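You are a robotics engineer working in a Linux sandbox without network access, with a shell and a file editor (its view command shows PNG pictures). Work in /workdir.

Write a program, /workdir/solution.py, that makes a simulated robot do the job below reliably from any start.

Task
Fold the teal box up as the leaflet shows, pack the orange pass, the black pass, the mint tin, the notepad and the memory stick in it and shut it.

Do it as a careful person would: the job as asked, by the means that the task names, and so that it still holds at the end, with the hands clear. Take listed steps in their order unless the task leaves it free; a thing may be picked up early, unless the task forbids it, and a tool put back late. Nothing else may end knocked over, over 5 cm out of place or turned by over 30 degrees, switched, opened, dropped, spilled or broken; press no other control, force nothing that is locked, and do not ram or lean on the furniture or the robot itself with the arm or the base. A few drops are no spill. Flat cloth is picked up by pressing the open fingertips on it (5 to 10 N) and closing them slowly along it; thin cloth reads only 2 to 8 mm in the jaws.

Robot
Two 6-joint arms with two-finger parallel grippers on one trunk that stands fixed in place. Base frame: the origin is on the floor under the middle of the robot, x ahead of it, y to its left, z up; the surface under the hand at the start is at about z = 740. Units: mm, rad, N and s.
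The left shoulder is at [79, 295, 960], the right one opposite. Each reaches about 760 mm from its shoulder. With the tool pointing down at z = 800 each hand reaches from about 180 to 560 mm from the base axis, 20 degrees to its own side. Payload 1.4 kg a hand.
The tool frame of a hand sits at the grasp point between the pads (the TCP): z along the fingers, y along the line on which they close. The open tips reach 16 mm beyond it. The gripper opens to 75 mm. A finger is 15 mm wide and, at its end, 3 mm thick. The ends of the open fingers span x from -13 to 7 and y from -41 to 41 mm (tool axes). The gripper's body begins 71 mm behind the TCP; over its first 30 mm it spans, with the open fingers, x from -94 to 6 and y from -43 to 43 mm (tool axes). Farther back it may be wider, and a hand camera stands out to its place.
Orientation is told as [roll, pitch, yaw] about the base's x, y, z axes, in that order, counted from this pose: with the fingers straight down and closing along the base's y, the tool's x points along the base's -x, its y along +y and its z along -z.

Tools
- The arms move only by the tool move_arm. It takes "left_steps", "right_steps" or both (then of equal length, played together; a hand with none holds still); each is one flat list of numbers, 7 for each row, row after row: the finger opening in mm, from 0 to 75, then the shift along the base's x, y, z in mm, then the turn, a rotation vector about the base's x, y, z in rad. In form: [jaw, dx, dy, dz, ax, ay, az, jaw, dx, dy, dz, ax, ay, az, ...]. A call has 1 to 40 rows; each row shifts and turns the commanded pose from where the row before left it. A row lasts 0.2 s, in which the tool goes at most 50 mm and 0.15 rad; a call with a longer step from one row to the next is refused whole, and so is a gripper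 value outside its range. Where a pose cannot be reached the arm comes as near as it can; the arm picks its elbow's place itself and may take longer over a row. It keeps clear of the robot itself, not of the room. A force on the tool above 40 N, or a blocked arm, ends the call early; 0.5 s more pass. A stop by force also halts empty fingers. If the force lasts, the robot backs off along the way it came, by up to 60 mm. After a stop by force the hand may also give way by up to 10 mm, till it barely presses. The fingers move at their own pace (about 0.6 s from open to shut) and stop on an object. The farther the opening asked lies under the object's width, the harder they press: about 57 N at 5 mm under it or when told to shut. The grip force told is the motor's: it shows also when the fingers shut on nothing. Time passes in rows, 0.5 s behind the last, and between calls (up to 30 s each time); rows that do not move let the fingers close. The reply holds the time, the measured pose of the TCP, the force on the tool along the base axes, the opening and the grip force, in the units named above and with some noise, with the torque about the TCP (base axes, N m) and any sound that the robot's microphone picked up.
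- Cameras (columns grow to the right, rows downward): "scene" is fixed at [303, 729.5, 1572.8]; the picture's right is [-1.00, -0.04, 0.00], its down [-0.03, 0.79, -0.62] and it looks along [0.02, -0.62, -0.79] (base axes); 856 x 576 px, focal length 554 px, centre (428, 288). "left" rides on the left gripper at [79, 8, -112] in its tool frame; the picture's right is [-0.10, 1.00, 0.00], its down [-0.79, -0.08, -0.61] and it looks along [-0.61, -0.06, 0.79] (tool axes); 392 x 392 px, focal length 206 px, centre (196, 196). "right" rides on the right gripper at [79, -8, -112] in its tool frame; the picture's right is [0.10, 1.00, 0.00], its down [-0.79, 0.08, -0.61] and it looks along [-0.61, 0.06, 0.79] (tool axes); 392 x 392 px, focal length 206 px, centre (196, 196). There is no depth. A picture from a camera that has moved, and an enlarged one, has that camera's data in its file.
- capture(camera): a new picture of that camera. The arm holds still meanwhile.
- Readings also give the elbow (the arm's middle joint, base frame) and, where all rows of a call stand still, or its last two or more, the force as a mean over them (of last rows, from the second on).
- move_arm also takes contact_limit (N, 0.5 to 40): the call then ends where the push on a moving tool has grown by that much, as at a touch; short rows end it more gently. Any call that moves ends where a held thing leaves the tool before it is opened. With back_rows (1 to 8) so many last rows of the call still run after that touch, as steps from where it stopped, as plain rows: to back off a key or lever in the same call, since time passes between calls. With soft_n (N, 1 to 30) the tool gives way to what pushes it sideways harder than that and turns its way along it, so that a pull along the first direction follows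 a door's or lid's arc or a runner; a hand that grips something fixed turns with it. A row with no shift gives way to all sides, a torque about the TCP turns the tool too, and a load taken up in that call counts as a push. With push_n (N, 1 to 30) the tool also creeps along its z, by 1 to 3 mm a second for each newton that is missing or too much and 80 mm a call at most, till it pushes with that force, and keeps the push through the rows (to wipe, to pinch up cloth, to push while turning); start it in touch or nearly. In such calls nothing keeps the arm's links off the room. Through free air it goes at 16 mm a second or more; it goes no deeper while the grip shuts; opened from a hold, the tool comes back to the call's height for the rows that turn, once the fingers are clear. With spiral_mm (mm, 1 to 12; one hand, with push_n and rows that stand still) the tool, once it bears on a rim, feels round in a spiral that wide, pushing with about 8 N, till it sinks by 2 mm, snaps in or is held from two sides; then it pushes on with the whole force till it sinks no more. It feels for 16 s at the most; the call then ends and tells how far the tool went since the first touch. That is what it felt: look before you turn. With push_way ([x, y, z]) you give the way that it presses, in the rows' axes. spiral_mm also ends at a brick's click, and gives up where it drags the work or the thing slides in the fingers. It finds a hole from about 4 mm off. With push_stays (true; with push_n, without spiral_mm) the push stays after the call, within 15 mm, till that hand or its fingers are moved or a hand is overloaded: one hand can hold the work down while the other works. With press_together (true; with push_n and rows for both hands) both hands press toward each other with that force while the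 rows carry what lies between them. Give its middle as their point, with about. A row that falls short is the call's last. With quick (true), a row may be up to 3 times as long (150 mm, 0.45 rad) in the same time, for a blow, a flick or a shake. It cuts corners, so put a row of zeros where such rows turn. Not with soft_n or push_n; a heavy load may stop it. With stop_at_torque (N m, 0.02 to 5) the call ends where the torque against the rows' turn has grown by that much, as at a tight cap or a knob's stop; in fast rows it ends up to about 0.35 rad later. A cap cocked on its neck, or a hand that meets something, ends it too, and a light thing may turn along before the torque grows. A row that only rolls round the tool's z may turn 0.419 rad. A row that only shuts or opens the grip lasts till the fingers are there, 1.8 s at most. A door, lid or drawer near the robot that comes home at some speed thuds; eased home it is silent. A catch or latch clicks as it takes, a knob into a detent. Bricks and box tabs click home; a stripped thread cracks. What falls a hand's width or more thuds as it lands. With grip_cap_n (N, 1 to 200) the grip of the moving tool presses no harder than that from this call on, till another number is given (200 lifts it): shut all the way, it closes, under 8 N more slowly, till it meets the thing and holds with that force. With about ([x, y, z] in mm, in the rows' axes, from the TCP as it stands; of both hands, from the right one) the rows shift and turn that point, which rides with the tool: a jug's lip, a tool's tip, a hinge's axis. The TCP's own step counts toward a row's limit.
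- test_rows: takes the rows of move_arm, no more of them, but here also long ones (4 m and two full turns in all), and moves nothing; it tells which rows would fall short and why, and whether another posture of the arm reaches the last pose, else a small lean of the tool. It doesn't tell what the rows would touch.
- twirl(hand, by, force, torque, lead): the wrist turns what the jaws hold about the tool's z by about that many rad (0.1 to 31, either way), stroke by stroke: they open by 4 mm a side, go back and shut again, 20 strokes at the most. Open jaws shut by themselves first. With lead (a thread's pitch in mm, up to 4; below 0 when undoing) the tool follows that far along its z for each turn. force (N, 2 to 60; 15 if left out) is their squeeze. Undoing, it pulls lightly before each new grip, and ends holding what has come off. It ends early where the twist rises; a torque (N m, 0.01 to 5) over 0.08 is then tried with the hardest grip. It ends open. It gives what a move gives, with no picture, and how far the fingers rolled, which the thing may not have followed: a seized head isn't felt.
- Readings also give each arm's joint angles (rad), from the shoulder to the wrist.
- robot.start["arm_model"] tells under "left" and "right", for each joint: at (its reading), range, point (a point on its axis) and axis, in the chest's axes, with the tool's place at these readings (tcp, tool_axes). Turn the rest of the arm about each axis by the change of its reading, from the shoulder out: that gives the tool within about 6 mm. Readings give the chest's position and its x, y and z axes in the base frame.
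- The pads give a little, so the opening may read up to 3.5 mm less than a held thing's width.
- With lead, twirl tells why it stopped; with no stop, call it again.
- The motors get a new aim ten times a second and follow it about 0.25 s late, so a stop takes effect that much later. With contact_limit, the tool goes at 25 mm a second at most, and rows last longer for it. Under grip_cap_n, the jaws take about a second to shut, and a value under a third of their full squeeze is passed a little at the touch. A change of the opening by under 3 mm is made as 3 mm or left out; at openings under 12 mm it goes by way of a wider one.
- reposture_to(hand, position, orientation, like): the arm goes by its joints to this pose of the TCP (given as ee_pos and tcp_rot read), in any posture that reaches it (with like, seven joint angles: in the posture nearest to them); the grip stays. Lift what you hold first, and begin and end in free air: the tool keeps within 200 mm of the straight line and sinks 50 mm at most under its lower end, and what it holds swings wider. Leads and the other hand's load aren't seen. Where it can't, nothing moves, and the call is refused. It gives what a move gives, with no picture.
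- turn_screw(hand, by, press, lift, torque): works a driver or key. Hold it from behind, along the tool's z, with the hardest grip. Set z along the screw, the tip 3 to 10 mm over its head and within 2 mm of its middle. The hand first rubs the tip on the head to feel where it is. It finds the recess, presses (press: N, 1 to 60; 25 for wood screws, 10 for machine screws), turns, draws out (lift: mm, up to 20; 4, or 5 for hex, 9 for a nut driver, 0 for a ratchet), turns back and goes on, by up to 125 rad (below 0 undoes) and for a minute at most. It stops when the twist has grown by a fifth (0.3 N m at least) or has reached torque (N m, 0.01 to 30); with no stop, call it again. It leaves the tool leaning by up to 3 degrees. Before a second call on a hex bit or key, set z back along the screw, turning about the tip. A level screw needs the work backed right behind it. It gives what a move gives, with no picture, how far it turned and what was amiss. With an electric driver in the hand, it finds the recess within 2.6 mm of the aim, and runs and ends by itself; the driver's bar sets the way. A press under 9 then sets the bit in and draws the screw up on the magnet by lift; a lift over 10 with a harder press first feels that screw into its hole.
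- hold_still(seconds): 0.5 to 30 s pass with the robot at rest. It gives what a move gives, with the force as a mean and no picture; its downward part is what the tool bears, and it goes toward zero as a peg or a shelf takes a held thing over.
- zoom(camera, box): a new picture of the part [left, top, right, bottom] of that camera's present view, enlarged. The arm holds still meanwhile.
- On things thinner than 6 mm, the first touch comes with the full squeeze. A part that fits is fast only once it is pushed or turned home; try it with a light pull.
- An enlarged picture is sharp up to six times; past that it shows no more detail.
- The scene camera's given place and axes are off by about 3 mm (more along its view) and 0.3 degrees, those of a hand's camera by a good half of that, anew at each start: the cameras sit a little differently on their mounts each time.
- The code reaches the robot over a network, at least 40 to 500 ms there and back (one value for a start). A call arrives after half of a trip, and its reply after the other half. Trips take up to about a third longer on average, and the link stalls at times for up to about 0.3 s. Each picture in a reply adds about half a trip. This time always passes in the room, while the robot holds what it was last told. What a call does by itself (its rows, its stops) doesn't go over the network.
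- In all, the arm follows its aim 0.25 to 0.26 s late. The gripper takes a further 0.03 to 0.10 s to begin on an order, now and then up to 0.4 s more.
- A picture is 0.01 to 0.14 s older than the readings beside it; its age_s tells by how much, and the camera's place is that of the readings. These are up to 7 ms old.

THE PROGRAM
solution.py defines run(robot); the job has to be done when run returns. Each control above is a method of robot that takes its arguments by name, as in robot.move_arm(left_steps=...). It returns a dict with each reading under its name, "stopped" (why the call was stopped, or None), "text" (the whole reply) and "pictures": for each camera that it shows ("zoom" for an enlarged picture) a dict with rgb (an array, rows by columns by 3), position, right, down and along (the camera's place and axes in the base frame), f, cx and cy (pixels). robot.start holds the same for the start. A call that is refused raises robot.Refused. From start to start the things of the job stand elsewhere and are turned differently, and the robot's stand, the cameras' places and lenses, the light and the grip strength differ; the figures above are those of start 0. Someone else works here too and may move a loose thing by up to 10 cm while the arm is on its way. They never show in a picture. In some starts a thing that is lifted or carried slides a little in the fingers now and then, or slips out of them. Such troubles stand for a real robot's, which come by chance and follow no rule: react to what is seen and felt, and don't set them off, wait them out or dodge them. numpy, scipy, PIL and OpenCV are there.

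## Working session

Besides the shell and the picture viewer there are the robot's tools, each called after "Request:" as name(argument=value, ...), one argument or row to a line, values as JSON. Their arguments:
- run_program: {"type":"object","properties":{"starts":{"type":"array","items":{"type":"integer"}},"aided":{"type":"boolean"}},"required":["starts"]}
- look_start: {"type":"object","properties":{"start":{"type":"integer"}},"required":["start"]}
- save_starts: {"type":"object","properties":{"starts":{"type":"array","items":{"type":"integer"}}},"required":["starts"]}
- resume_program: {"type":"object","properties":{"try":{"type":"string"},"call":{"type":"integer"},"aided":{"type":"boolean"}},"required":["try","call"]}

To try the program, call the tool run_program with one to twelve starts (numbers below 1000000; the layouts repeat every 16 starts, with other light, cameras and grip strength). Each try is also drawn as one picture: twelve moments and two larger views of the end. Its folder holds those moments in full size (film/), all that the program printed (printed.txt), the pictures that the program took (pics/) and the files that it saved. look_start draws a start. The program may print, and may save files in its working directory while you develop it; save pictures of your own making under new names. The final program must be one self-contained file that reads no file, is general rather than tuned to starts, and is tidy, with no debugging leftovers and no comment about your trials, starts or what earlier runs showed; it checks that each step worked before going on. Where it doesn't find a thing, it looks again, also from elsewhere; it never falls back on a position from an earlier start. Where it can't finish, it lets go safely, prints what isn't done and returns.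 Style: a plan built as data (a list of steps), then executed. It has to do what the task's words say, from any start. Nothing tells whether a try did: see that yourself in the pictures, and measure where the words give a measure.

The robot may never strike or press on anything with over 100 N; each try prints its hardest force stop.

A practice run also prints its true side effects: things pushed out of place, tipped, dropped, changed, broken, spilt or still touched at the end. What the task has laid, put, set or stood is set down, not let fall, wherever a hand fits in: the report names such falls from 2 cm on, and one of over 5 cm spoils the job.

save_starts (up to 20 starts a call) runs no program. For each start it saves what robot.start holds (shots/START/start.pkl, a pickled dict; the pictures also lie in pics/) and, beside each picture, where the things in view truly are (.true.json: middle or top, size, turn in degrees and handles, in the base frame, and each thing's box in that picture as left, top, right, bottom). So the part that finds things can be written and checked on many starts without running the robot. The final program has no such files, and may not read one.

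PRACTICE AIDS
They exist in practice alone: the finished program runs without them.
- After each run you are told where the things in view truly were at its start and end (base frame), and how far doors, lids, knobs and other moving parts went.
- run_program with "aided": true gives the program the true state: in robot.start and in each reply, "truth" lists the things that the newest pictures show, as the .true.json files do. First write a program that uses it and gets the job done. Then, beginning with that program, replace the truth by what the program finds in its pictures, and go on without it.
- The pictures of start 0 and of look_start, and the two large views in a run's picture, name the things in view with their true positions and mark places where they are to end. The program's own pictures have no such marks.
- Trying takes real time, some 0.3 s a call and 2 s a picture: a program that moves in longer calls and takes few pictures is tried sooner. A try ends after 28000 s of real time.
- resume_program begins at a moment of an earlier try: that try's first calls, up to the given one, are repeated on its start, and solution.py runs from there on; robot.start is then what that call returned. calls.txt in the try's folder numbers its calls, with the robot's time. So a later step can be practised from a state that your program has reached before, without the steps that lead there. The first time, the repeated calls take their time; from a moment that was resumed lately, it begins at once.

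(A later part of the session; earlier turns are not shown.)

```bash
    return np.degrees(np.arctan2(point[1] - 300 * arm.side, point[0] - 60))


def nearer(point):
    return "left" if point[1] > 0 else "right"
E
python - <<'E'
e=open('eyes.py').read()
e=e.replace("np.sqrt(np.diag(covariance))[:17], corrections","covariance[:17, :17], corrections").replace("Returns the box, its spreads, the cameras, and","Returns the box, its covariance, the cameras' corrections, and")
open('eyes.py','w').write(e)
w=open('ways.py').read()
head=w[:w.index('def pressing(')]
straddle=w[w.index('class Straddle'):w.index('def fold_ways')]
pushing=w[w.index('def pushing('):w.index('def push_ways')]
lid=w[w.index('def lid_point'):w.index('def shut_ways')]
straddle=straddle.replace('''        first = self.point(back, -3.5, width)
        return [first.clear(8 * UP), first.clear(FREE, 3), first]''','''        return self.point(back, -3.5, width).landing()''').replace("[opening[-1].clear(FREE, 8), opening[-1].clear(8 * UP)]","opening[-1].lifting()")
open('ways.py','w').write('\n'+head+'''def presses(panel, spots, boxes, force, drag=0.0):
    """Ways to press the closed fingers on spots of a flat panel while the box goes through some states."""
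    strokes = []
    for yaw, lean in grid(range(0, 360, 45), [(0, 0)] + grid((18, 34), range(0, 360, 45))):
        upright = standing(CARD * UP, tool(yaw, *lean))
        for spot in spots:
            poses = [box.frame @ pose((*spot, 0)) @ upright for box in boxes]
            ways = [FREE] + [unit(b[:3, 3] - a[:3, 3]) for a, b in zip(poses, poses[1:])]
            points = [Point(p, drag * way - force * UP, 8, box) for p, way, box in zip(poses, ways, boxes)]
            strokes.append(Stroke(0, [panel], lean[0] / 400, (*spot, yaw, *lean), come=[points[0].hover()], press=points))
    return Ways(strokes)


def floor_holds(before, after, force=14, spots=grid((-72, -25, 25, 72), (-55, 0, 55))):
    return presses("floor", spots, [before, after], force)


def wall_holds(box, name):
    """Ways to hold a side between the jaws."""
    strokes = []
    for how in grid((-90, 90), (-32, -16, 0, 16, 32), (-70, -50, 50, 70)):
        yaw, tilt, along = how
        grip = Point(at(put(box.poses[name], (26, along, 0)), leaning(box.creases[name], yaw, box.angles[name] - 90, tilt)), -6 * UP, 10, box)
        strokes.append(Stroke(26, [name], abs(tilt) / 400, how, come=[grip.hover(80)], press=[grip]))
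    return Ways(strokes)


'''+straddle+pushing+lid+'''def grips(name):
    """Ways to take a thing: the tool's pose in the thing's axes, the width between the jaws, and a dislike."""
    holds = [(0, 0, 10, 21, 0), (90, -24, 2.5, 58, 0.2)] if "pass" in name else [(0, 0, 4, SIZES[name][1], 0), (90, 0, 4, SIZES[name][0], 0.2)]
    options = []
    for (yaw, y, height, width, dislike), flip, lean, tilt in grid(holds, (0, 180), (0, 12, 24, 36, 48, -12, -24, -36, -48), (0, -12, 12)):
        if width < 65 and (tilt == 0 or abs(lean) > 30):
            r = rot((0, 0, np.radians(yaw + flip))) @ rot((np.radians(tilt), 0, 0)) @ tool(0, lean)
            options.append((standing(vec(0, y, height + abs(r[2, 1]) * width / 3), r), width, dislike + abs(lean) / 150 + abs(tilt) / 50))
    return options


def carries(box, name, start, goals, hands=HANDS):
    """Ways to carry a thing from its frame to one of some others, each of them with a dislike."""
    strokes = []
    for (grip, width, dislike), (goal, worse) in grid(grips(name), goals):
        take, lay = (Point(frame @ grip, -2 * UP, 5, box) for frame in (start, goal))
        over = [point.hover(92 if frame[2, 3] > TABLE else 58) for point, frame in ((take, start), (lay, goal))]
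        strokes.append(Stroke(width + 7, [name, "floor"], dislike + worse, (width, goal), come=over[:1], take=[take], over=over[1:], lay=[lay]))
    return Ways(strokes, hands)
''')
E
cat > work.py <<'E'


# ---------------------------------------------------------------- getting the box and the hands ready

class Job:
    """The robot at its table."""

    def __init__(self, robot):
        self.body, self.room = Body(robot), Room(Box(HOME))
        self.hands = Hands(self.body, self.room)
        self.eyes = Eyes(self.hands)
        self.content = 0.0
        self.ahead = []

    def settle(self, step):
        """The best strokes for a step. Where the arms lack room for it or for those ahead, the box is slid first."""
        for slides_left in range(4, -1, -1):
            box, tasks = Box(HOME, self.room.box.angles), []
            for coming in [step] + self.ahead:
                tasks.append(coming.ways(box, self.room))
                box = box.folded(coming.result)
            here = [self.hands.best(*task, self.room.box.frame @ inv(HOME)) for task in tasks]
            score = min(map(score_of, here))
            flat = self.room.box.angles["back wall"] < 6
            frame = self.better_place(tasks, score) if score < self.content and slides_left and flat else None
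            say(" settle", np.round([h[0] for h in here], 2).tolist(), *[f"{s.hand[0]}{s.how}" for s in here[0][1]], "" if frame is None else xyyaw(frame))
            if frame is None:
                break
            self.slide(frame)
            self.content = 0.4
        if not here[0][1]:
            raise Trouble("the arms have no room")
        self.content, self.ahead = min(here[0][0] - 0.15, 0.3), []
        return here[0][1]

    def path_to(self, frame):
        """The box's states on its way to a frame."""
        box, middle = self.room.box, pose((0, 110, 0))
        return [box] + [Box(step @ inv(middle), box.angles) for step in between(box.frame @ middle, frame @ middle, 40, 0.2, 2)]

    def better_place(self, tasks, score):
        """The frame at which the box best suits some tasks, if getting it there is worth it."""
        room, hands, options = self.room, self.hands, []
        outline = put(inv(room.box.frame), placed_marks(room.box)[0][::3])
        square = np.pi * np.round(yaw_of(room.box.frame) / np.pi)
        things = {name: frame for name, frame in room.things.items() if frame[2, 3] == TABLE}
        gaps = lambda frame: {name: off_block(put(frame, outline), thing, SIZES[name]).min() for name, thing in things.items()}
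        for x, y, yaw in grid(range(335, 520, 20), range(-180, 181, 30), np.radians((-20, -10, 0, 10, 20))):
            frame = flat_pose(x, y, square + yaw)
            if min(x, put(frame, (0, 100, 0))[0]) > room.edge + 25 and distance(room.box.frame, frame, 0) < 220:
                near = gaps(frame)
                cost = 0.06 + distance(room.box.frame, frame, 250) / 1000 + 0.2 * sum(gap_ < 14 for gap_ in near.values())
                if near.get("leaflet", 99) > 20:
                    options.append((1 - cost, cost, frame))
        for ways in filter(None, sum(tasks, ())):
            options = [(min(hope, hands.hope(ways, frame @ inv(HOME)) - cost), cost, frame) for hope, cost, frame in options]
            options = [option for option in options if option[0] > max(score, -0.4)]
        best = (score, None)
        for hope, cost, frame in sorted(options, key=score_of, reverse=True)[:16]:
            cleared = room.in_the_way(self.path_to(frame)) if hope > best[0] + 0.05 else []
            for task in tasks:
                if hope > best[0] + 0.05:
                    hope = min(hope, hands.best(*task, frame @ inv(HOME), cleared)[0] - cost)
            if hope > best[0] + 0.05:
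                best = (hope, frame)
        return best[1]

    def slide(self, frame):
        """Slides the box to a frame, with one hand pressed on its floor and the other on its lid."""
        hands = self.hands
        for name in self.room.in_the_way(self.path_to(frame)[1:]):
            self.eyes.inspect(name)
            self.carry(name, self.free_spots(name, self.path_to(frame)))
        boxes = self.path_to(frame)
        score, pair = hands.best(presses("lid", grid((-60, 0, 60), (200, 275)), boxes, 9, 4),
                                 presses("floor", grid((-55, 0, 55), (-45, 10)), boxes, 9, 4), np.eye(4))
        say(" slide", round(score, 2), *[f"{s.hand[0]}{s.how}" for s in pair])
        if not pair:
            raise Trouble("the hands can't slide the box")
        hands.arrive({s.hand: s.come[0].pose for s in pair}, dict.fromkeys(HANDS, 0))
        hands.together({s.hand: s.press[0].landing() for s in pair})
        for k in range(1, len(boxes)):
            rows = max(distance(s.press[k - 1].pose, s.press[k].pose, 0) for s in pair) // 8 + 1
            hands.together({s.hand: [s.press[k]._replace(pose=p, pace=12) for p in between(s.press[k - 1].pose, s.press[k].pose, 99, 9, rows)] for s in pair})
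        hands.together({s.hand: s.press[-1].lifting() + [s.press[-1].hover(85)] for s in pair})
        self.room.box = boxes[-1]
        self.eyes.see()

    def approach(self, step):
        """Takes the hands over the start of a step's strokes, and gives the strokes as aimed by a look from there."""
        strokes = self.settle(step)
        for _ in range(3):
            planned, goals = self.room.box, PARK | {s.hand: s.come[0].pose for s in strokes}
            far = lambda: max(distance(self.hands.arm[s.hand].goal, goals[s.hand]) for s in strokes) > 60
            unseen = far()
            self.hands.arrive(goals, {s.hand: s.jaw for s in strokes})
            if unseen:
                self.eyes.see()
            if np.abs(self.room.box.corners() - planned.corners()).max() > 14:
                strokes = self.settle(step)
            elif not far():
                break
        self.hands.arrive(PARK | {s.hand: s.come[0].pose for s in strokes}, {s.hand: s.jaw for s in strokes})
        return [s.placed(s.hand, self.eyes.move_for(s.hand)) for s in strokes]

    def take_hold(self, step):
        """Has one hand hold the box and takes the other to its work."""
        work, hold = self.approach(step)
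        point = hold.press[0]
        if hold.jaw:
            shut = point._replace(jaw=1)
            self.hands.follow(hold.hand, hold.come + [point.clear(FREE, 10)] * 2 + [shut.clear(FREE)] * 6 + [shut], grip_cap_n=20)
        else:
            self.hands.follow(hold.hand, hold.come + point.landing())
        self.hands.follow(work.hand, work.come)
        return work, hold

    def let_go(self, work, hold):
        self.hands.relax(work.hand, work.leave)
        point = hold.press[0]
        self.hands.relax(hold.hand, ([point.clear(FREE)._replace(jaw=hold.jaw)] * 4 if hold.jaw else point.lifting()) + hold.come)

    def free_spots(self, name, boxes):
        """The best frames on the table for a thing, in easy reach and clear of the box in some states, each with a dislike."""
        room, now, spots = self.room, self.room.things[name], []
        arm = self.hands.arm[nearer(now[:3, 3])]
        for x, y in grid(np.arange(max(room.edge + 45, 270), 560, 30), np.arange(200, max(abs(now[1, 3]) + 40, 440), 30)):
            frame = flat_pose(x, y * arm.side, yaw_of(now) + np.radians(bearing(arm, (x, y * arm.side)) - bearing(arm, now[:, 3])))
            points = footprint(name, frame)
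            others = min(off_block(points, thing, SIZES[other]).min() for other, thing in room.things.items() if other != name)
            from_box = min(box.distances(points).min() for box in boxes)
            if min(others, from_box) > 28:
                spots.append((frame, max(90 - from_box, 0) / 150 + max(50 - others, 0) / 150 + abs(x - 400) / 700))
        return sorted(spots, key=lambda spot: spot[1])[:8]

    def packed(self):
        return [name for name, frame in self.room.things.items() if frame[2, 3] > TABLE]

    def carry(self, name, goals):
        """Carries a thing to one of some frames. Tells whether a hand had room for that."""
        hands, room, eyes = self.hands, self.room, self.eyes
        planned = room.things[name]
        score, strokes = hands.best(carries(room.box, name, planned, goals), None, np.eye(4), self.packed()) if goals else (0, [])
        if not strokes:
            return False
        work = strokes[0]
        hand, arm, (width, goal) = work.hand, hands.arm[work.hand], work.how
        say(" carry", name, round(score, 2), hand, width, "lean", np.degrees(np.arccos(-work.take[0].pose[2, 2])).round(), xyyaw(goal).round())
        hands.arrive(PARK | {hand: work.come[0].pose}, {hand: 75})
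        if not eyes.spot(name, eyes.take(hand)):
            raise Trouble(f"the {name} isn't where it was")
        seen = min((room.things[name] @ pose(r=rot(half * UP)) for half in (0, np.pi)), key=lambda frame: distance(frame, planned))
        if distance(seen, planned, 50) > 15:
            raise Trouble(f"the {name} has moved")
        take, up = (point.placed(seen @ inv(planned)) for point in work.take + work.come)
        wide = min(width + (10 if name in self.packed() else 24), 75)
        hands.follow(hand, [point._replace(jaw=wide) for point in (up, up, take.clear(22 * UP), take.clear(FREE, 4), take.clear(FREE))])
        hands.follow(hand, [take.clear(FREE)._replace(jaw=0)] * 7, grip_cap_n=10)
        say("  grip", arm.width, hands.lag(hand).round())
        if abs(arm.width - width) > 7:
            raise Trouble(f"the {name} isn't gripped as meant")
        start = up.pose if name in self.packed() else take.hover(36).pose
        other = hands.arm[OTHER[hand]]
        path = hands.route(hand, start, work.over[0].pose, width, balls(other, other.goal, 75)[0], put(inv(take.pose), footprint(name, seen)), [name])[1]
        hands.follow(hand, [Point(start, pace=8)] + [Point(step, pace=25) for step in path] + work.over)
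        if arm.width < width - 9:
            raise Trouble(f"the {name} slipped out")
        lay = work.lay[0]
        hands.follow(hand, [lay.clear(12 * UP, 10)])
        arm.trim[:2] += np.clip(hands.lag(hand)[:2], -4, 4)
        hands.follow(hand, [lay._replace(pace=3), lay])
        room.things[name] = goal
        hands.follow(hand, [lay._replace(jaw=arm.width + 8)] * 4)
        hands.follow(hand, [lay.clear(20 * UP, 6), work.over[0], work.over[0]._replace(jaw=75), work.over[0]])
        if not eyes.spot(name, eyes.take(hand)):
            eyes.inspect(name)
        return True


# ---------------------------------------------------------------- the steps

@dataclass
class Step:
    """Something to do to a part of the box, or to a thing. Ahead counts the later steps that the box's place should suit too."""
    name: str
    peak: float = 0
    enough: float = 0
    ahead: int = 0
    tries = 4

    @property
    def names(self):
        return FRONT[1:] if self.name == "wall top" else (self.name,)

    @property
    def result(self):
        return dict.fromkeys(self.names, (rest_after(self.peak) + 4) / len(self.names))

    @property
    def ranges(self):
        return {self.names: (0, 105)}

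    def lack(self, room):
        """By how much the step falls short of being done."""
        return self.enough - sum(room.box.angles[name] for name in self.names)

    def check(self, job, expected):
        job.room.box = job.room.box.folded(expected)
        job.eyes.see(self.ranges)


class Fold(Step):
    """One hand lifts a short panel by its edge, stroke by stroke, and then bends it over."""
    tries = 10

    def ways(self, box, room):
        strokes, flat = [], box.folded(dict.fromkeys(self.names, 0))
        straight = [y for x, y in PANELS[self.names[-1]][3] if x == LENGTH[self.names[-1]]]
        for how in grid((-90, 90), (-20, -12, 0, 12, 20), (-15, 0, 15) if self.name == "wall top" else (-40, -20, 0, 20, 40)):
            fingers = Straddle(flat, self.name, *how)
            jaw, back = min(fingers.length + 22, 75), min(9, 63 - fingers.length)
            land = fingers.land(back, jaw)[-1]
            bend = [fingers.pry(back, jaw - 13)[-1], fingers.over(12, 120)] + [fingers.over(44, 125), fingers.over(44, self.peak)] * (self.peak > 120)
            if min(straight) + 10 < fingers.along < max(straight) - 10:
                strokes.append(Stroke(jaw, [PANELS[self.name][0], *self.names], abs(fingers.lean) / 40 + abs(fingers.along) / 1000, how,
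                                      come=[land.hover(80)], bend=[land] + bend))
        return Ways(strokes), None

    def do(self, job):
        (work,) = job.approach(self)
        fingers = Straddle(Box(work.move @ HOME, job.room.box.angles), self.name, *work.how)
        rest = (self.lift if fingers.angle < 52 else self.bend)(job.hands, job.hands.arm[work.hand], fingers)
        job.hands.follow(work.hand, [Point(job.hands.arm[work.hand].goal).hover(70)] + work.come)
        self.check(job, dict.fromkeys(self.names, max(rest, fingers.angle) / len(self.names)))

    @staticmethod
    def lift(hands, arm, fingers):
        back = min(63 - fingers.span, 9 if fingers.angle < 5 else 14)
        jaw, steep = min(back + fingers.span + 13, 75), back + 0.78 * fingers.length
        grip = fingers.point(back, -3.5, fingers.span + back, thrust=3, squeeze=8)
        hands.follow(arm.hand, fingers.land(back, jaw) + [grip] * 4, grip_cap_n=15)
        widths = [round(fingers.span + back), arm.width]  # DEV
        for _ in range(4 if fingers.angle > 5 else 0):
            if arm.width > steep:
                hands.follow(arm.hand, fingers.rocking(back, arm.width))
                widths.append(arm.width)  # DEV
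        upright = arm.width <= steep
        if upright:
            hands.follow(arm.hand, [fingers.point(back, -2, width, thrust=2, squeeze=5) for width in np.arange(arm.width, back + 3, -4)])
            widths.append(arm.width)  # DEV
        hands.follow(arm.hand, fingers.pry(back, arm.width))
        say("  lift", *widths, arm.width, "G", hands.body.reply[arm.hand + "_grip_force"])
        hands.follow(arm.hand, fingers.release(back, 29, arm.width, jaw))
        return rest_after(112 if upright else fingers.angle + 35)

    def bend(self, hands, arm, fingers):
        back = min(46, 66 - fingers.span)
        closing = [fingers.point(back, 0, width, squeeze=1) for width in np.arange(70, back + 2, -5)]
        over = [fingers.over(back, angle) for angle in np.arange(self.peak, 89, -6)]
        hands.follow(arm.hand, fingers.land(back, 75) + closing + over[::-1] + over[:1] * 2, grip_cap_n=18)
        hands.body.wait(9)
        say("  bend", arm.width, tangle(self.name), "G", hands.body.reply[arm.hand + "_grip_force"])
        hands.follow(arm.hand, over[1::2] + fingers.release(back, 0, back + 2, 75))
        self.peak = min(self.peak + 3, 172)
        return rest_after(self.peak)


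class Push(Step):
    """One hand pushes an ear or a raised side far over and keeps it there a while; the other holds the box."""

    @property
    def ears(self):
        return [name for name, panel in PANELS.items() if panel[0] == self.name]

    @property
    def result(self):
        return super().result | (dict.fromkeys(self.ears, -30) or {PANELS[self.name][0]: 86})

    @property
    def ranges(self):
        return {self.name: (-45 * ("ear" in self.name), 110)} | dict.fromkeys(self.ears, (-55, 15))

    def ways(self, box, room):
        name, strokes = self.name, []
        if "ear" in name:
            box = box.folded({PANELS[name][0]: 85})
            holds = wall_holds(box, PANELS[name][0])
            options = [(tool(yaw, *lean), (40, np.sign(box.poses[name][2, 1]) * 4), lean[0] / 150, (yaw, *lean))
                       for yaw, lean in grid(range(0, 360, 45), [(0, 0)] + grid((18, 28), range(0, 360, 45)))]
        else:
            holds = floor_holds(box, box.folded({name: self.peak}))
            options = [(leaning(box.creases[name], yaw, -lean, tilt), (40, along), (abs(tilt) + abs(lean - 10)) / 150 + abs(abs(yaw) - 90) / 300, (yaw, lean, tilt, along))
                       for yaw, lean, tilt, along in grid((-120, -90, -60, 60, 90, 120), (-10, 0, 10, 20), (-18, 0, 18), (-45, 0, 45))]
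        for r, spot, dislike, how in options:
            push = pushing(box, name, self.peak, r, spot)
            after = sprung(box, push[-1].box)
            back = [point.clear(FREE, 10) for point in pushing(after.folded({name: after.angles[name] - 10}), name, self.peak, r, spot, 3)[2::-1]]
            first, last = (point.clear(-14 * unit(point.way * (1, 1, 0))) for point in (push[0], back[-1]))
            strokes.append(Stroke(0, [name], dislike, how, come=[first.hover(85), first], push=push, leave=back + [last, last.hover(85)]))
        return Ways(strokes), holds

    def do(self, job):
        work, hold = job.take_hold(self)
        job.hands.follow(work.hand, work.push[:-2])
        job.hands.trace(work.hand, work.push[-2])
        short = job.hands.trace(work.hand, work.push[-1], 1)
        job.body.wait(11)
        say("  push", self.peak, tangle(self.name), "short", round(short, 1), "trim", job.hands.arm[work.hand].trim[:3].round())
        job.let_go(work, hold)
        self.check(job, self.result)
        if self.lack(job.room) < 15:
            self.peak = min(self.peak + 4 + self.lack(job.room), 168)


class RaiseFront(Step):
    """A fingertip leans on the bend of the front wall's top and carries the wall upright by it."""
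    ranges = {"front wall": (0, 90), FRONT[1:]: (10, 120)}

    def ways(self, box, room):
        crease, strokes = box.creases[self.name], []
        start = max(box.angles[self.name], 0)
        for how in grid((-90, 90), (-18, 0, 18), (-25, 0, 25)):
            yaw, tilt, along = how
            r, lift = leaning(crease, yaw, -30, tilt), []
            for angle in np.r_[start, np.arange(start, 62, 10)]:
                state = box.folded({self.name: angle})
                plate = state.poses[self.name]
                spot = put(state.poses["inner wall"], (0, along, 0)) + 4 * plate[:3, 0] - 2.5 * UP
                spot[2] = max(spot[2], TABLE + 0.5)
                force = plate[:3, :3] @ (-9, 0, min(angle / 3, 4)) if lift else -9 * plate[:3, 0] - 2 * UP
                lift.append(Point(standing(spot, r), force, 7, state, plate[:3, 2]))
            push = pushing(box.folded({self.name: 70}), self.name, self.peak, r, (44, along), 3)
            first, last = lift[0].clear(22 * crease[:3, 0]), push[0].clear(40 * crease[:3, 0])._replace(box=sprung(box, push[-1].box))
            strokes.append(Stroke(0, FRONT, abs(tilt) / 100, how, come=[first.hover()] + first.landing()[:2],
                                  push=lift + push, leave=[push[0].clear(FREE), last, last.clear(30 * crease[:3, 0] + 70 * UP)]))
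        return Ways(strokes), floor_holds(box, push[-1].box)

    def do(self, job):
        work, hold = job.take_hold(self)
        job.hands.follow(work.hand, work.push[:-1])
        short = job.hands.trace(work.hand, work.push[-1], 2)
        job.body.wait(8)
        say("  front", tangle(self.name), "short", round(short, 1))
        job.let_go(work, hold)
        self.check(job, self.result)


class RollIn(Step):
    """One finger rolls the inner wall over the ears while the other backs the front wall; the palm presses the tabs home."""
    result = dict.fromkeys(("front wall", "left side", "right side", "left front ear", "right front ear"), 90) | {"wall top": 81, "inner wall": 99}
    ranges = {"front wall": (20, 95), FRONT[1:]: (30, 182)}

    def ways(self, box, room):
        crease, strokes = box.creases[self.name], []
        outward, done = crease[:3, 0], box.folded(self.result)
        front, least = box.angles[self.name], box.angles["wall top"] + box.angles["inner wall"]
        # the front wall's angle, the bend of its top, the spot on the inner wall, the tool's lean, the other finger's gap
        steps = [(front, least, 22, 25, 70), ((front + 80) / 2, (least + 80) / 2, 22, 25, 70), (80, 80, 22, 25, 70), (80, 100, 22, 25, 45),
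                 (87, 100, 22, 22, 4), (89, 118, 28, 15, 2), (90, 135, 33, 8, 2), (90, 148, 40, 2, 1), (90, 153, 46, 0, 0)]
        for yaw in (-90, 90):
            side, roll = np.sign(leaning(crease, yaw, 0, 0)[:, 0] @ crease[:3, 1]), []
            for angle, bend, spot, lean, slack in steps:
                bend = max(bend, least)
                state = box.folded({self.name: angle, "wall top": bend / 2, "inner wall": bend / 2})
                r, normal = leaning(crease, yaw, -lean, 0), state.poses["inner wall"][:3, 2]
                tip = put(state.poses["inner wall"], (spot, side * 45, -CARD / 2))
                width = np.clip(((crease[:3, 3] - tip) @ outward + CARD / 2 + slack) / np.cos(np.radians(lean)), 9, 75)
                heel = vec(-np.clip(20 * r[2, 0], -6, 6), -np.sign(r[:, 1] @ outward) * (width / 2 + 3 * np.clip((110 - bend) / 40, 0, 1)), 16)
                roll.append(Point(at(tip, r, heel), 5 * (bend > 80) * (normal if slack > 10 else normal * UP), 5, state, normal, width))
            astride = [Point(at(put(crease, (-3.4, side * 45, height)), leaning(crease, yaw, 0, side * tilt)), FREE, pace, done, FREE, jaw)
                       for tilt, height, pace, jaw in ((0, 10, 3, 6.5), (0, 14, 6, 13), (10, 18, 6, 13), (21, 23, 6, 13), (21, 18, 6, 9.6), (21, 24, 6, 24))]
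            first = roll[0].clear(14 * outward)
            strokes.append(Stroke(75, (*FRONT, "left front ear", "right front ear", "palm"), 0, (yaw,), come=[first.hover(125), first], roll=roll,
                                  pinch=astride[:1], tilt=astride[1:4], seat=astride[4:5], leave=astride[5:] * 3 + [astride[5].hover(95)]))
        return Ways(strokes), floor_holds(box, done)

    def do(self, job):
        work, hold = job.take_hold(self)
        hands, hand, arm = job.hands, work.hand, job.hands.arm[work.hand]
        hands.follow(hand, work.roll, grip_cap_n=20)
        say("  roll", arm.width, *map(tangle, FRONT), hands.lag(hand).round())
        job.body.heard = ""
        hands.follow(hand, work.pinch * 6, grip_cap_n=36)
        say("  pinch", arm.width, *map(tangle, FRONT), hands.lag(hand).round())
        if arm.width < 14:
            hands.follow(hand, [work.pinch[0]._replace(jaw=13)] * 3)
            hands.follow(hand, work.tilt)
            hands.follow(hand, [work.tilt[-1]._replace(jaw=9.6)] * 4)
            arm.contact = PALM
            for force in (18, 24, 28):
                if job.body.heard.count("click") < 2:
                    hands.follow(hand, work.seat[:force == 18] + [work.seat[0]._replace(push=-force * UP)] * 2)
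                    say("  seat", force, arm.width, *map(tangle, FRONT), job.body.heard)
            hands.follow(hand, work.seat)
            arm.contact = TIP
        else:
            work.leave = [work.roll[-1].clear(FREE)._replace(jaw=75)] * 4 + work.come[:1]
        job.let_go(work, hold)
        self.check(job, self.result if "click" in job.body.heard else {self.name: 55, "wall top": 50, "inner wall": 50})


class RaiseBack(Step):
    """One hand takes the lid by a wing and draws it up, and the back wall with it, so that its crease gives."""
    result = {"back wall": 14, "lid": -3}
    ranges = {"back wall": (0, 45)}

    def ways(self, box, room):
        crease, strokes = box.creases[self.name], []
        for wing, last in grid(("left lid wing", "right lid wing"), (0, 12, 24)):
            def point(back, pull, jaw):
                state = box.folded({self.name: back})
                r = leaning(crease, 180, np.interp(back, (0, 80), (-15, last)), 0)
                spot = put(state.poses[wing], (30, 8 if "left" in wing else -8, 0))
                return Point(at(spot, r, (0, 0, 6)), state.poses["lid"][:3, :3] @ (pull, 0, pull), 8, state, FREE, jaw)
            first, end = point(box.angles[self.name], 0, 28), point(22, 0, 28)
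            lift = [point(back, pull, 1) for back, pull in ((15, 2), (30, 2), (45, 2), (self.peak, 2), (40, 0), (22, 0))]
            strokes.append(Stroke(28, [wing], (24 - last) / 150, (wing, last), come=[first.clear(-60 * first.pose[:3, 2]), first],
                                  lift=lift, leave=[end] * 4 + [end.clear(-70 * end.pose[:3, 2])]))
        return Ways(strokes), floor_holds(box, lift[3].box, 20, grid((-60, 0, 60), (-35, 0)))

    def do(self, job):
        work, hold = job.take_hold(self)
        job.hands.follow(work.hand, [work.come[-1]._replace(jaw=1)] * 5, grip_cap_n=20)
        job.hands.follow(work.hand, work.lift)
        job.let_go(work, hold)
        self.check(job, self.result)


@dataclass
class Pack:
    """A hand lays a thing on the box's floor, at a place and a yaw of the box's axes."""
    name: str
    place: tuple
    yaw: float
    ahead, tries, result = 0, 7, {}

    def goals(self, frame):
        return [(frame @ pose((*self.place, CARD), rot(np.radians(self.yaw + half) * UP)), 0) for half in (0, 180)]

    def ways(self, box, room):
        goals = self.goals(box.frame)
        return carries(box, self.name, goals[0][0], goals[:1], [nearer(room.things[self.name][:3, 3])]), None

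    def lack(self, room):
        u, v, _ = put(inv(room.box.frame), footprint(self.name, room.things[self.name])).T
        return max(np.abs(u).max() - 99, -77 - v.min(), v.max() - 92)

    def do(self, job):
        job.eyes.inspect(self.name)
        if not job.carry(self.name, self.goals(job.room.box.frame)):
            job.carry(self.name, job.free_spots(self.name, [job.room.box.folded({"back wall": 0, "lid": 0})]))

    def check(self, job, expected):
        job.eyes.see()
        job.eyes.inspect(self.name)


class Shut(Step):
    """One hand pushes the back wall up and the lid over; the other holds the front wall, then tucks the flap in behind it."""
    result = dict.fromkeys(("back wall", "lid", "lid flap", "left lid wing", "right lid wing", "left back ear", "right back ear"), 91)
    ranges = {("back wall", "lid"): (0, 184), "back wall": (0, 92), "lid": (-10, 94)}
    names = ("back wall", "lid")

    def ways(self, box, room):
        crease, front, strokes, holds = box.creases["back wall"], box.creases["front wall"], [], []
        # the back wall's angle, the lid's, and how far from the lid's end the fingertips are
        steps = [(30, 0, 26), (50, 7, 32), (70, 10, 38), (88, 12, 42), (90, 28, 42), (90, 43, 44)]
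        now = box.angles["back wall"], box.angles["lid"]
        steps = [(*now, np.interp(sum(now), (10, 100), (22, 42)))] + [s for s in steps if s[0] + s[1] > sum(now) + 10] + [(90, 58, 48)]
        for how in grid((-90, 90), (32, 40), (-18, 0, 18), (-40, 0, 40)):
            yaw, lean, tilt, along = how
            r = leaning(crease, yaw, -lean, tilt)
            swing = [lid_point(box, r, along, *step) for step in steps]
            shut = [lid_point(box, r, along, 90, lid, 48)._replace(pace=4) for lid in (71, 76, 80, 86, 91)]
            first = swing[0].clear(20 * crease[:3, 0])
            strokes.append(Stroke(0, ["lid", "lid flap"], abs(tilt) / 100 + (lean - 32) / 100 + abs(along) / 500, how,
                                  come=[first.clear(30 * crease[:3, 0]).hover(115), first], swing=swing, shut=shut))
        for how in grid((-90, 90), (-18, 0, 18), (-45, 0, 45)):
            yaw, tilt, along = how
            r = leaning(front, yaw, -47, tilt)
            press = Point(tiptoe(put(front, (-3.6, along, 55.5)), r), -15 * UP, 8, box)
            tuck = [Point(at(put(front, (out, along, height)), r), -force * front[:3, 0], pace, box) for out, height, force, pace in
                    ((13, 70, 0, 10), (13, 82, 0, 10), (-14.5, 81.5, 2, 4), (-12.5, 68.5, 2, 3.5), (-11.5, 61.5, 2, 3), (8, 66.5, 0, 4), (58, 98, 0, 15))]
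            holds.append(Stroke(0, (*FRONT, "left front ear", "right front ear"), abs(tilt) / 100 + abs(along) / 500, how,
                                come=[press.hover(100)], tuck=tuck, press=[press]))
        return Ways(strokes), Ways(holds)

    def do(self, job):
        work, hold = job.take_hold(self)
        hands = job.hands
        hands.follow(work.hand, work.swing)
        say("  swing", lstate(), hands.lag(work.hand).round())
        hands.follow(hold.hand, [hold.press[0].clear(3 * UP)] + hold.tuck[:2])
        hands.follow(work.hand, work.shut[:1])
        say("  71", lstate(), hands.lag(work.hand).round())
        hands.follow(hold.hand, hold.tuck[2:3])
        for lid, flap in zip(work.shut[1:3], hold.tuck[3:5]):
            hands.together({work.hand: [lid._replace(pace=3)], hold.hand: [flap]})
            say("  tuck", lstate(), hands.lag(work.hand).round(), hands.lag(hold.hand).round())
        hands.follow(hold.hand, hold.tuck[5:])
        hands.follow(work.hand, work.shut[3:4])
        say("  86", lstate(), hands.lag(work.hand).round())
        if hands.lag(work.hand)[2] < -14:
            hands.follow(work.hand, [point.clear(15 * UP) for point in work.swing[:-5:-1]] + [work.come[0].hover(260)])
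            self.check(job, {"back wall": 50, "lid": 35})
        else:
            hands.follow(work.hand, [work.shut[-1]] + [work.shut[-1]._replace(push=-10 * UP)] * 2)
            job.body.wait(8)
            hands.follow(work.hand, work.shut[-1].lifting() + [work.shut[-1].hover(120)])
            self.check(job, self.result)


PLAN = [
    Fold("right side", peak=112, enough=50, ahead=1),
    Push("right side", peak=155, enough=86),
    Fold("left side", peak=112, enough=50, ahead=1),
    Push("left side", peak=155, enough=86),
    Push("left front ear", peak=142, enough=74, ahead=1),
    Push("left back ear", peak=158, enough=87),
    Push("right front ear", peak=142, enough=74, ahead=1),
    Push("right back ear", peak=158, enough=87),
    Fold("wall top", peak=112, enough=48, ahead=2),
    RaiseFront("front wall", peak=91, enough=40),
    RollIn("front wall", enough=83),
    Fold("right lid wing", peak=164, enough=84),
    Fold("left lid wing", peak=164, enough=84),
    Fold("lid flap", peak=164, enough=84),
    RaiseBack("back wall", peak=58, enough=8, ahead=6),
    Pack("orange pass", place=(-59, -23), yaw=0),
    Pack("black pass", place=(59, -23), yaw=0),
    Pack("mint tin", place=(-38, 55), yaw=0),
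    Pack("notepad", place=(38, 55), yaw=0),
    Pack("memory stick", place=(0, -12), yaw=90),
    Shut("lid", enough=174),
]


def run(robot):
    job, plan = Job(robot), copy.deepcopy(PLAN)
    try:
        job.eyes.survey()
        execute(job, plan)
    except (Trouble, robot.Refused) as trouble:
        print(f"Not done: {', '.join(f'{type(step).__name__} {step.name}' for step in plan)}; {trouble}.")
        job.hands.retreat()


def execute(job, plan):
    """Takes the steps off the plan as they get done."""
    while plan:
        step = plan[0]
        if stage(job, plan): return  # DEV
        job.content, job.ahead = 0.55, plan[1:1 + step.ahead]
        for _ in range(step.tries):
            if step.lack(job.room) <= 0:
                break
            try:
                step.do(job)
            except Trouble as trouble:
                say("TROUBLE", trouble)
                job.hands.retreat()
                step.check(job, {})
        if step.lack(job.room) > 6:
            raise Trouble(f"the {step.name} doesn't stay as it should")
        plan.pop(0)
    job.hands.arrive(PARK)
E
python - <<'E'
m=open('moves.py').read()
m=m.replace("other, load=None):","other, load=None, ignored=()):").replace("scores = [room.score(centres, inside),","scores = [room.score(centres, inside, ignored),")
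open('moves.py','w').write(m)
g=open('geo.py').read().replace("import re\n","import re\nfrom dataclasses import dataclass\n"); open('geo.py','w').write(g)
h=open('harness.py').read()
h+='''WORLD=[np.eye(4)]
def world(box): WORLD[0]=box.frame@inv(true_box(SPY.truth,box)[0].frame) if SPY.truth else np.eye(4)
def tangle(name):
    T={t['name']:t for t in SPY.truth or []}
    return T.get('teal box '+name,{}).get('now')
def lstate():
    T={t['name']:t for t in SPY.truth or []}; b=T.get('teal box'); l=T.get('teal box lid')
    return (f"{b['centre'][:2]} t{b['tilt']} " if b else '')+' '.join(f"{SHORT[n]}{T['teal box '+n]['now']:.0f}" for n in ('back wall','lid','left lid wing','right lid wing','lid flap','wall top') if 'teal box '+n in T)
def ints(a): return ','.join(str(int(round(x))) for x in a)
def saw(box,views,ranges,cov,corrections,sought,seen):
    out=[' see',''.join(v.camera[0] for v in views),f'{seen.sum()}/{sought.sum()}',ints(xyyaw(box.frame))]
    ang={}
    if SPY.truth:
        tb,ang=true_box([t for v in VIEWS[-len(views):] for t in v['truth']],box)
        out.append('e'+ints(gap(WORLD[0]@tb.frame,box.frame)[[0,1,5]]*(1,1,57)))
    out+=[v.camera[0]+ints(put(c,v.pivot)-v.pivot) for v,c in zip(views,corrections) if v.camera!='scene']
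    groups=[tuple(np.atleast_1d(k)) for k in ranges]
    for g in groups+[g for g in [(n,) for n in NAMES[1:] if n not in FRONT[1:]]+[FRONT[1:]] if g not in groups]:
        w=np.r_[0,0,np.isin(NAMES,g)]; a=sum(box.angles[n] for n in g); t=sum(ang[n] for n in g) if all(n in ang for n in g) else None
        if g in groups or t is not None and abs(t-a)>5: out.append(f"{SHORT[g[0]]}{a:.0f}~{np.sqrt(w@cov@w):.0f}"+(f"({t:.0f})" if t is not None else '')+('!' if t is not None and abs(t-a)>8 else ''))
    say(*out)
def spotted(name,view,s,frame):
    T={t['name']:t for t in SPY.truth or []}.get(name)
    if frame is not None and s>.5: say('  spot',name[:3],view.camera[0],round(s,2),ints(xyyaw(frame)),'e'+ints((inv(WORLD[0])@frame)[:2,3]-T['centre'][:2])+f" z{T['centre'][2]:.0f}" if T else '')
STOP=[None]
def stage(job,plan):
    k=len(PLAN)-len(plan); pickle.dump((SPY.n,(job,plan,WORLD[0])),open(f'ck_{k}.pkl','wb'))
    say('STEP',k,type(plan[0]).__name__,plan[0].name,'t',round(job.body.reply['clock']),'cpu',round(time.process_time()))
    return k==STOP[0]
'''
open('harness.py','w').write(h)
E
cat > exp.py <<'E'

def main(robot):
    begin(robot)
    job=Job(SPY); plan=copy.deepcopy(PLAN)
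    job.eyes.survey()
    execute(job,plan)
E
echo 'cd /workdir/dev; cat geo.py arms.py box.py room.py moves.py eyes.py survey.py things.py look.py ways.py work.py harness.py exp.py > ../solution.py; python3 -m py_compile ../solution.py' > build.sh; sh build.sh
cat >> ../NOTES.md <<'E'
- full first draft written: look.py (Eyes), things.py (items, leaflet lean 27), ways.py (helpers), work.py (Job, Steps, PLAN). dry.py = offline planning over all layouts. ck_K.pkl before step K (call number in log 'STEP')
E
cat > dry.py <<'E'
from load import *
from lay import truth
LEAF={0:(590,-110,0),1:(620,76,-9),2:(720,-5,0),3:(650,-93,-12),4:(780,-47,12),5:(616,-37,3),6:(740,50,3),7:(686,-58,-15),8:(630,-60,0),9:(660,-9,-6),10:(698,155,-6),11:(635,184,-3),12:(680,0,-5),13:(586,120,2),14:(656,135,0),15:(640,0,0)}
def setup(n):
    class R: start=pickle.load(open(f'../shots/{n}/start.pkl','rb'))
    job=Job(R); T=truth(n); room=job.room
    F=lambda k: flat_pose(*T[k]['centre'][:2],np.radians(T[k]['yaw']))
    room.box=Box(F('teal box')); room.things={k:F(k) for k in LOOKS}
    x,y,a=LEAF[n]; room.things['leaflet']=flat_pose(x,y,np.radians(a))@pose(r=rot((0,np.radians(27),0)))
    room.edge=min(room.box.frame[0,3]-160,*(f[0,3]-30 for f in room.things.values()))
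    return job
def dry(n):
    job=setup(n); room=job.room; out=[]; m.say=lambda *a: 0
    def carry(name,goals):
        s,st=job.hands.best(carries(room.box,name,room.things[name],goals),None,np.eye(4),job.packed()) if goals else (0,[])
        if st: room.things[name]=st[0].how[1]
        out.append(f"{name[:3]}{'>' if st and st[0].how[1][2,3]==TABLE else ''}{s*100:.0f}"); return bool(st)
    def slide(frame):
        for name in room.in_the_way(job.path_to(frame)[1:]): carry(name,job.free_spots(name,job.path_to(frame)))
        boxes=job.path_to(frame)
        s,_=job.hands.best(presses("lid", grid((-60, 0, 60), (200, 275)), boxes, 9, 4),presses("floor", grid((-55, 0, 55), (-45, 10)), boxes, 9, 4), np.eye(4))
        out.append(f'[{ints(xyyaw(frame))}:{s*100:.0f}]'); room.box=boxes[-1]
    job.slide=slide; t=time.time()
    for k,step in enumerate(PLAN):
        job.content,job.ahead=.55,PLAN[k+1:k+1+step.ahead]
        if isinstance(step,Pack):
            if not carry(step.name,step.goals(room.box.frame)):
                carry(step.name,job.free_spots(step.name,[room.box.folded({"back wall": 0, "lid": 0})])); carry(step.name,step.goals(room.box.frame))
            continue
        try: job.settle(step); s=job.hands.best(*step.ways(Box(HOME,room.box.angles),room),room.box.frame@inv(HOME))[0]
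        except Trouble: s=-1
        out.append(f"{SHORT[step.name]}{s*100:.0f}"); room.box=room.box.folded(step.result)
    print(n,*out,f'{time.time()-t:.0f}s',flush=True)
if __name__=='__main__':
    for n in sys.argv[1].split(','): dry(int(n))
E
export OMP_NUM_THREADS=1; python -m cProfile -s cumtime dry.py 0 | head -42 | cut -c1-130 | grep -v '^$' & python dry.py 4; wait
```

```text
         824770 function calls (807499 primitive calls) in 1.142 seconds
   Ordered by: cumulative time
   ncalls  tottime  percall  cumtime  percall filename:lineno(function)
       72    0.003    0.000    1.391    0.019 __init__.py:1(<module>)
    525/1    0.005    0.000    1.144    1.144 {built-in method builtins.exec}
        1    0.000    0.000    1.144    1.144 dry.py:1(<module>)
    642/2    0.003    0.000    0.703    0.351 <frozen importlib._bootstrap>:1349(_find_and_load)
    640/2    0.003    0.000    0.702    0.351 <frozen importlib._bootstrap>:1304(_find_and_load_unlocked)
    612/2    0.002    0.000    0.702    0.351 <frozen importlib._bootstrap>:911(_load_unlocked)
    501/2    0.001    0.000    0.702    0.351 <frozen importlib._bootstrap_external>:1017(exec_module)
   1508/6    0.002    0.000    0.702    0.117 <frozen importlib._bootstrap>:480(_call_with_frames_removed)
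        1    0.000    0.000    0.701    0.701 load.py:1(<module>)
        1    0.001    0.001    0.556    0.556 solution.py:1(<module>)
        1    0.000    0.000    0.442    0.442 dry.py:12(dry)
        1    0.000    0.000    0.393    0.393 solution.py:1477(settle)
        1    0.001    0.001    0.303    0.303 solution.py:1745(ways)
  505/101    0.001    0.000    0.298    0.003 {built-in method builtins.__import__}
        1    0.001    0.001    0.285    0.285 solution.py:1365(floor_holds)
        1    0.035    0.035    0.284    0.284 solution.py:1352(presses)
  505/231    0.001    0.000    0.283    0.001 <frozen importlib._bootstrap>:1398(_handle_fromlist)
        1    0.000    0.000    0.261    0.261 _optimize.py:1(<module>)
    89/58    0.000    0.000    0.210    0.004 <frozen importlib._bootstrap_external>:1323(exec_module)
    89/58    0.021    0.000    0.210    0.004 {built-in method _imp.exec_dynamic}
        2    0.007    0.004    0.176    0.088 solution.py:634(__init__)
     1093    0.064    0.000    0.173    0.000 solution.py:463(distances)
       54    0.008    0.000    0.151    0.003 solution.py:572(box_room)
        2    0.000    0.000    0.143    0.072 _util.py:1(<module>)
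        1    0.000    0.000    0.142    0.142 _array_api.py:1(<module>)
9401/8682    0.003    0.000    0.141    0.000 {built-in method builtins.hasattr}
  612/603    0.001    0.000    0.131    0.000 <frozen importlib._bootstrap>:806(module_from_spec)
    89/86    0.000    0.000    0.120    0.001 <frozen importlib._bootstrap_external>:1315(create_module)
    89/86    0.116    0.001    0.119    0.001 {built-in method _imp.create_dynamic}
        9    0.000    0.000    0.116    0.013 __init__.py:707(__getattr__)
       25    0.000    0.000    0.106    0.004 __init__.py:71(import_module)
       25    0.000    0.000    0.106    0.004 <frozen importlib._bootstrap>:1383(_gcd_import)
      501    0.004    0.000    0.098    0.000 <frozen importlib._bootstrap_external>:1090(get_code)
        1    0.001    0.001    0.091    0.091 __init__.py:68(bootstrap)
        1    0.001    0.001    0.089    0.089 solution.py:1678(ways)
      112    0.000    0.000    0.076    0.001 _docscrape.py:579(__init__)
        1    0.005    0.005    0.071    0.071 solution.py:789(edge_marks)Traceback (most recent call last):
  File "/workdir/dev/dry.py", line 35, in <module>
    for n in sys.argv[1].split(','): dry(int(n))
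                                     ~~~^^^^^^^^
  File "/workdir/dev/dry.py", line 30, in dry
    try: job.settle(step); s=job.hands.best(*step.ways(Box(HOME,room.box.angles),room),room.box.frame@inv(HOME))[0]
         ~~~~~~~~~~^^^^^^
  File "/workdir/solution.py", line 1482, in settle
    tasks.append(coming.ways(box, self.room))
                 ~~~~~~~~~~~^^^^^^^^^^^^^^^^
  File "/workdir/solution.py", line 1757, in ways
    push = pushing(box, name, self.peak, r, spot)
  File "/workdir/solution.py", line 1428, in pushing
    points.append(Point(touching(state, name, r, put(state.poses[name], (*spot, 0)), -way), force * way, 6, state, way))
                        ^^^^^^^^
NameError: name 'touching' is not defined. Did you mean: 'pushing'?
```

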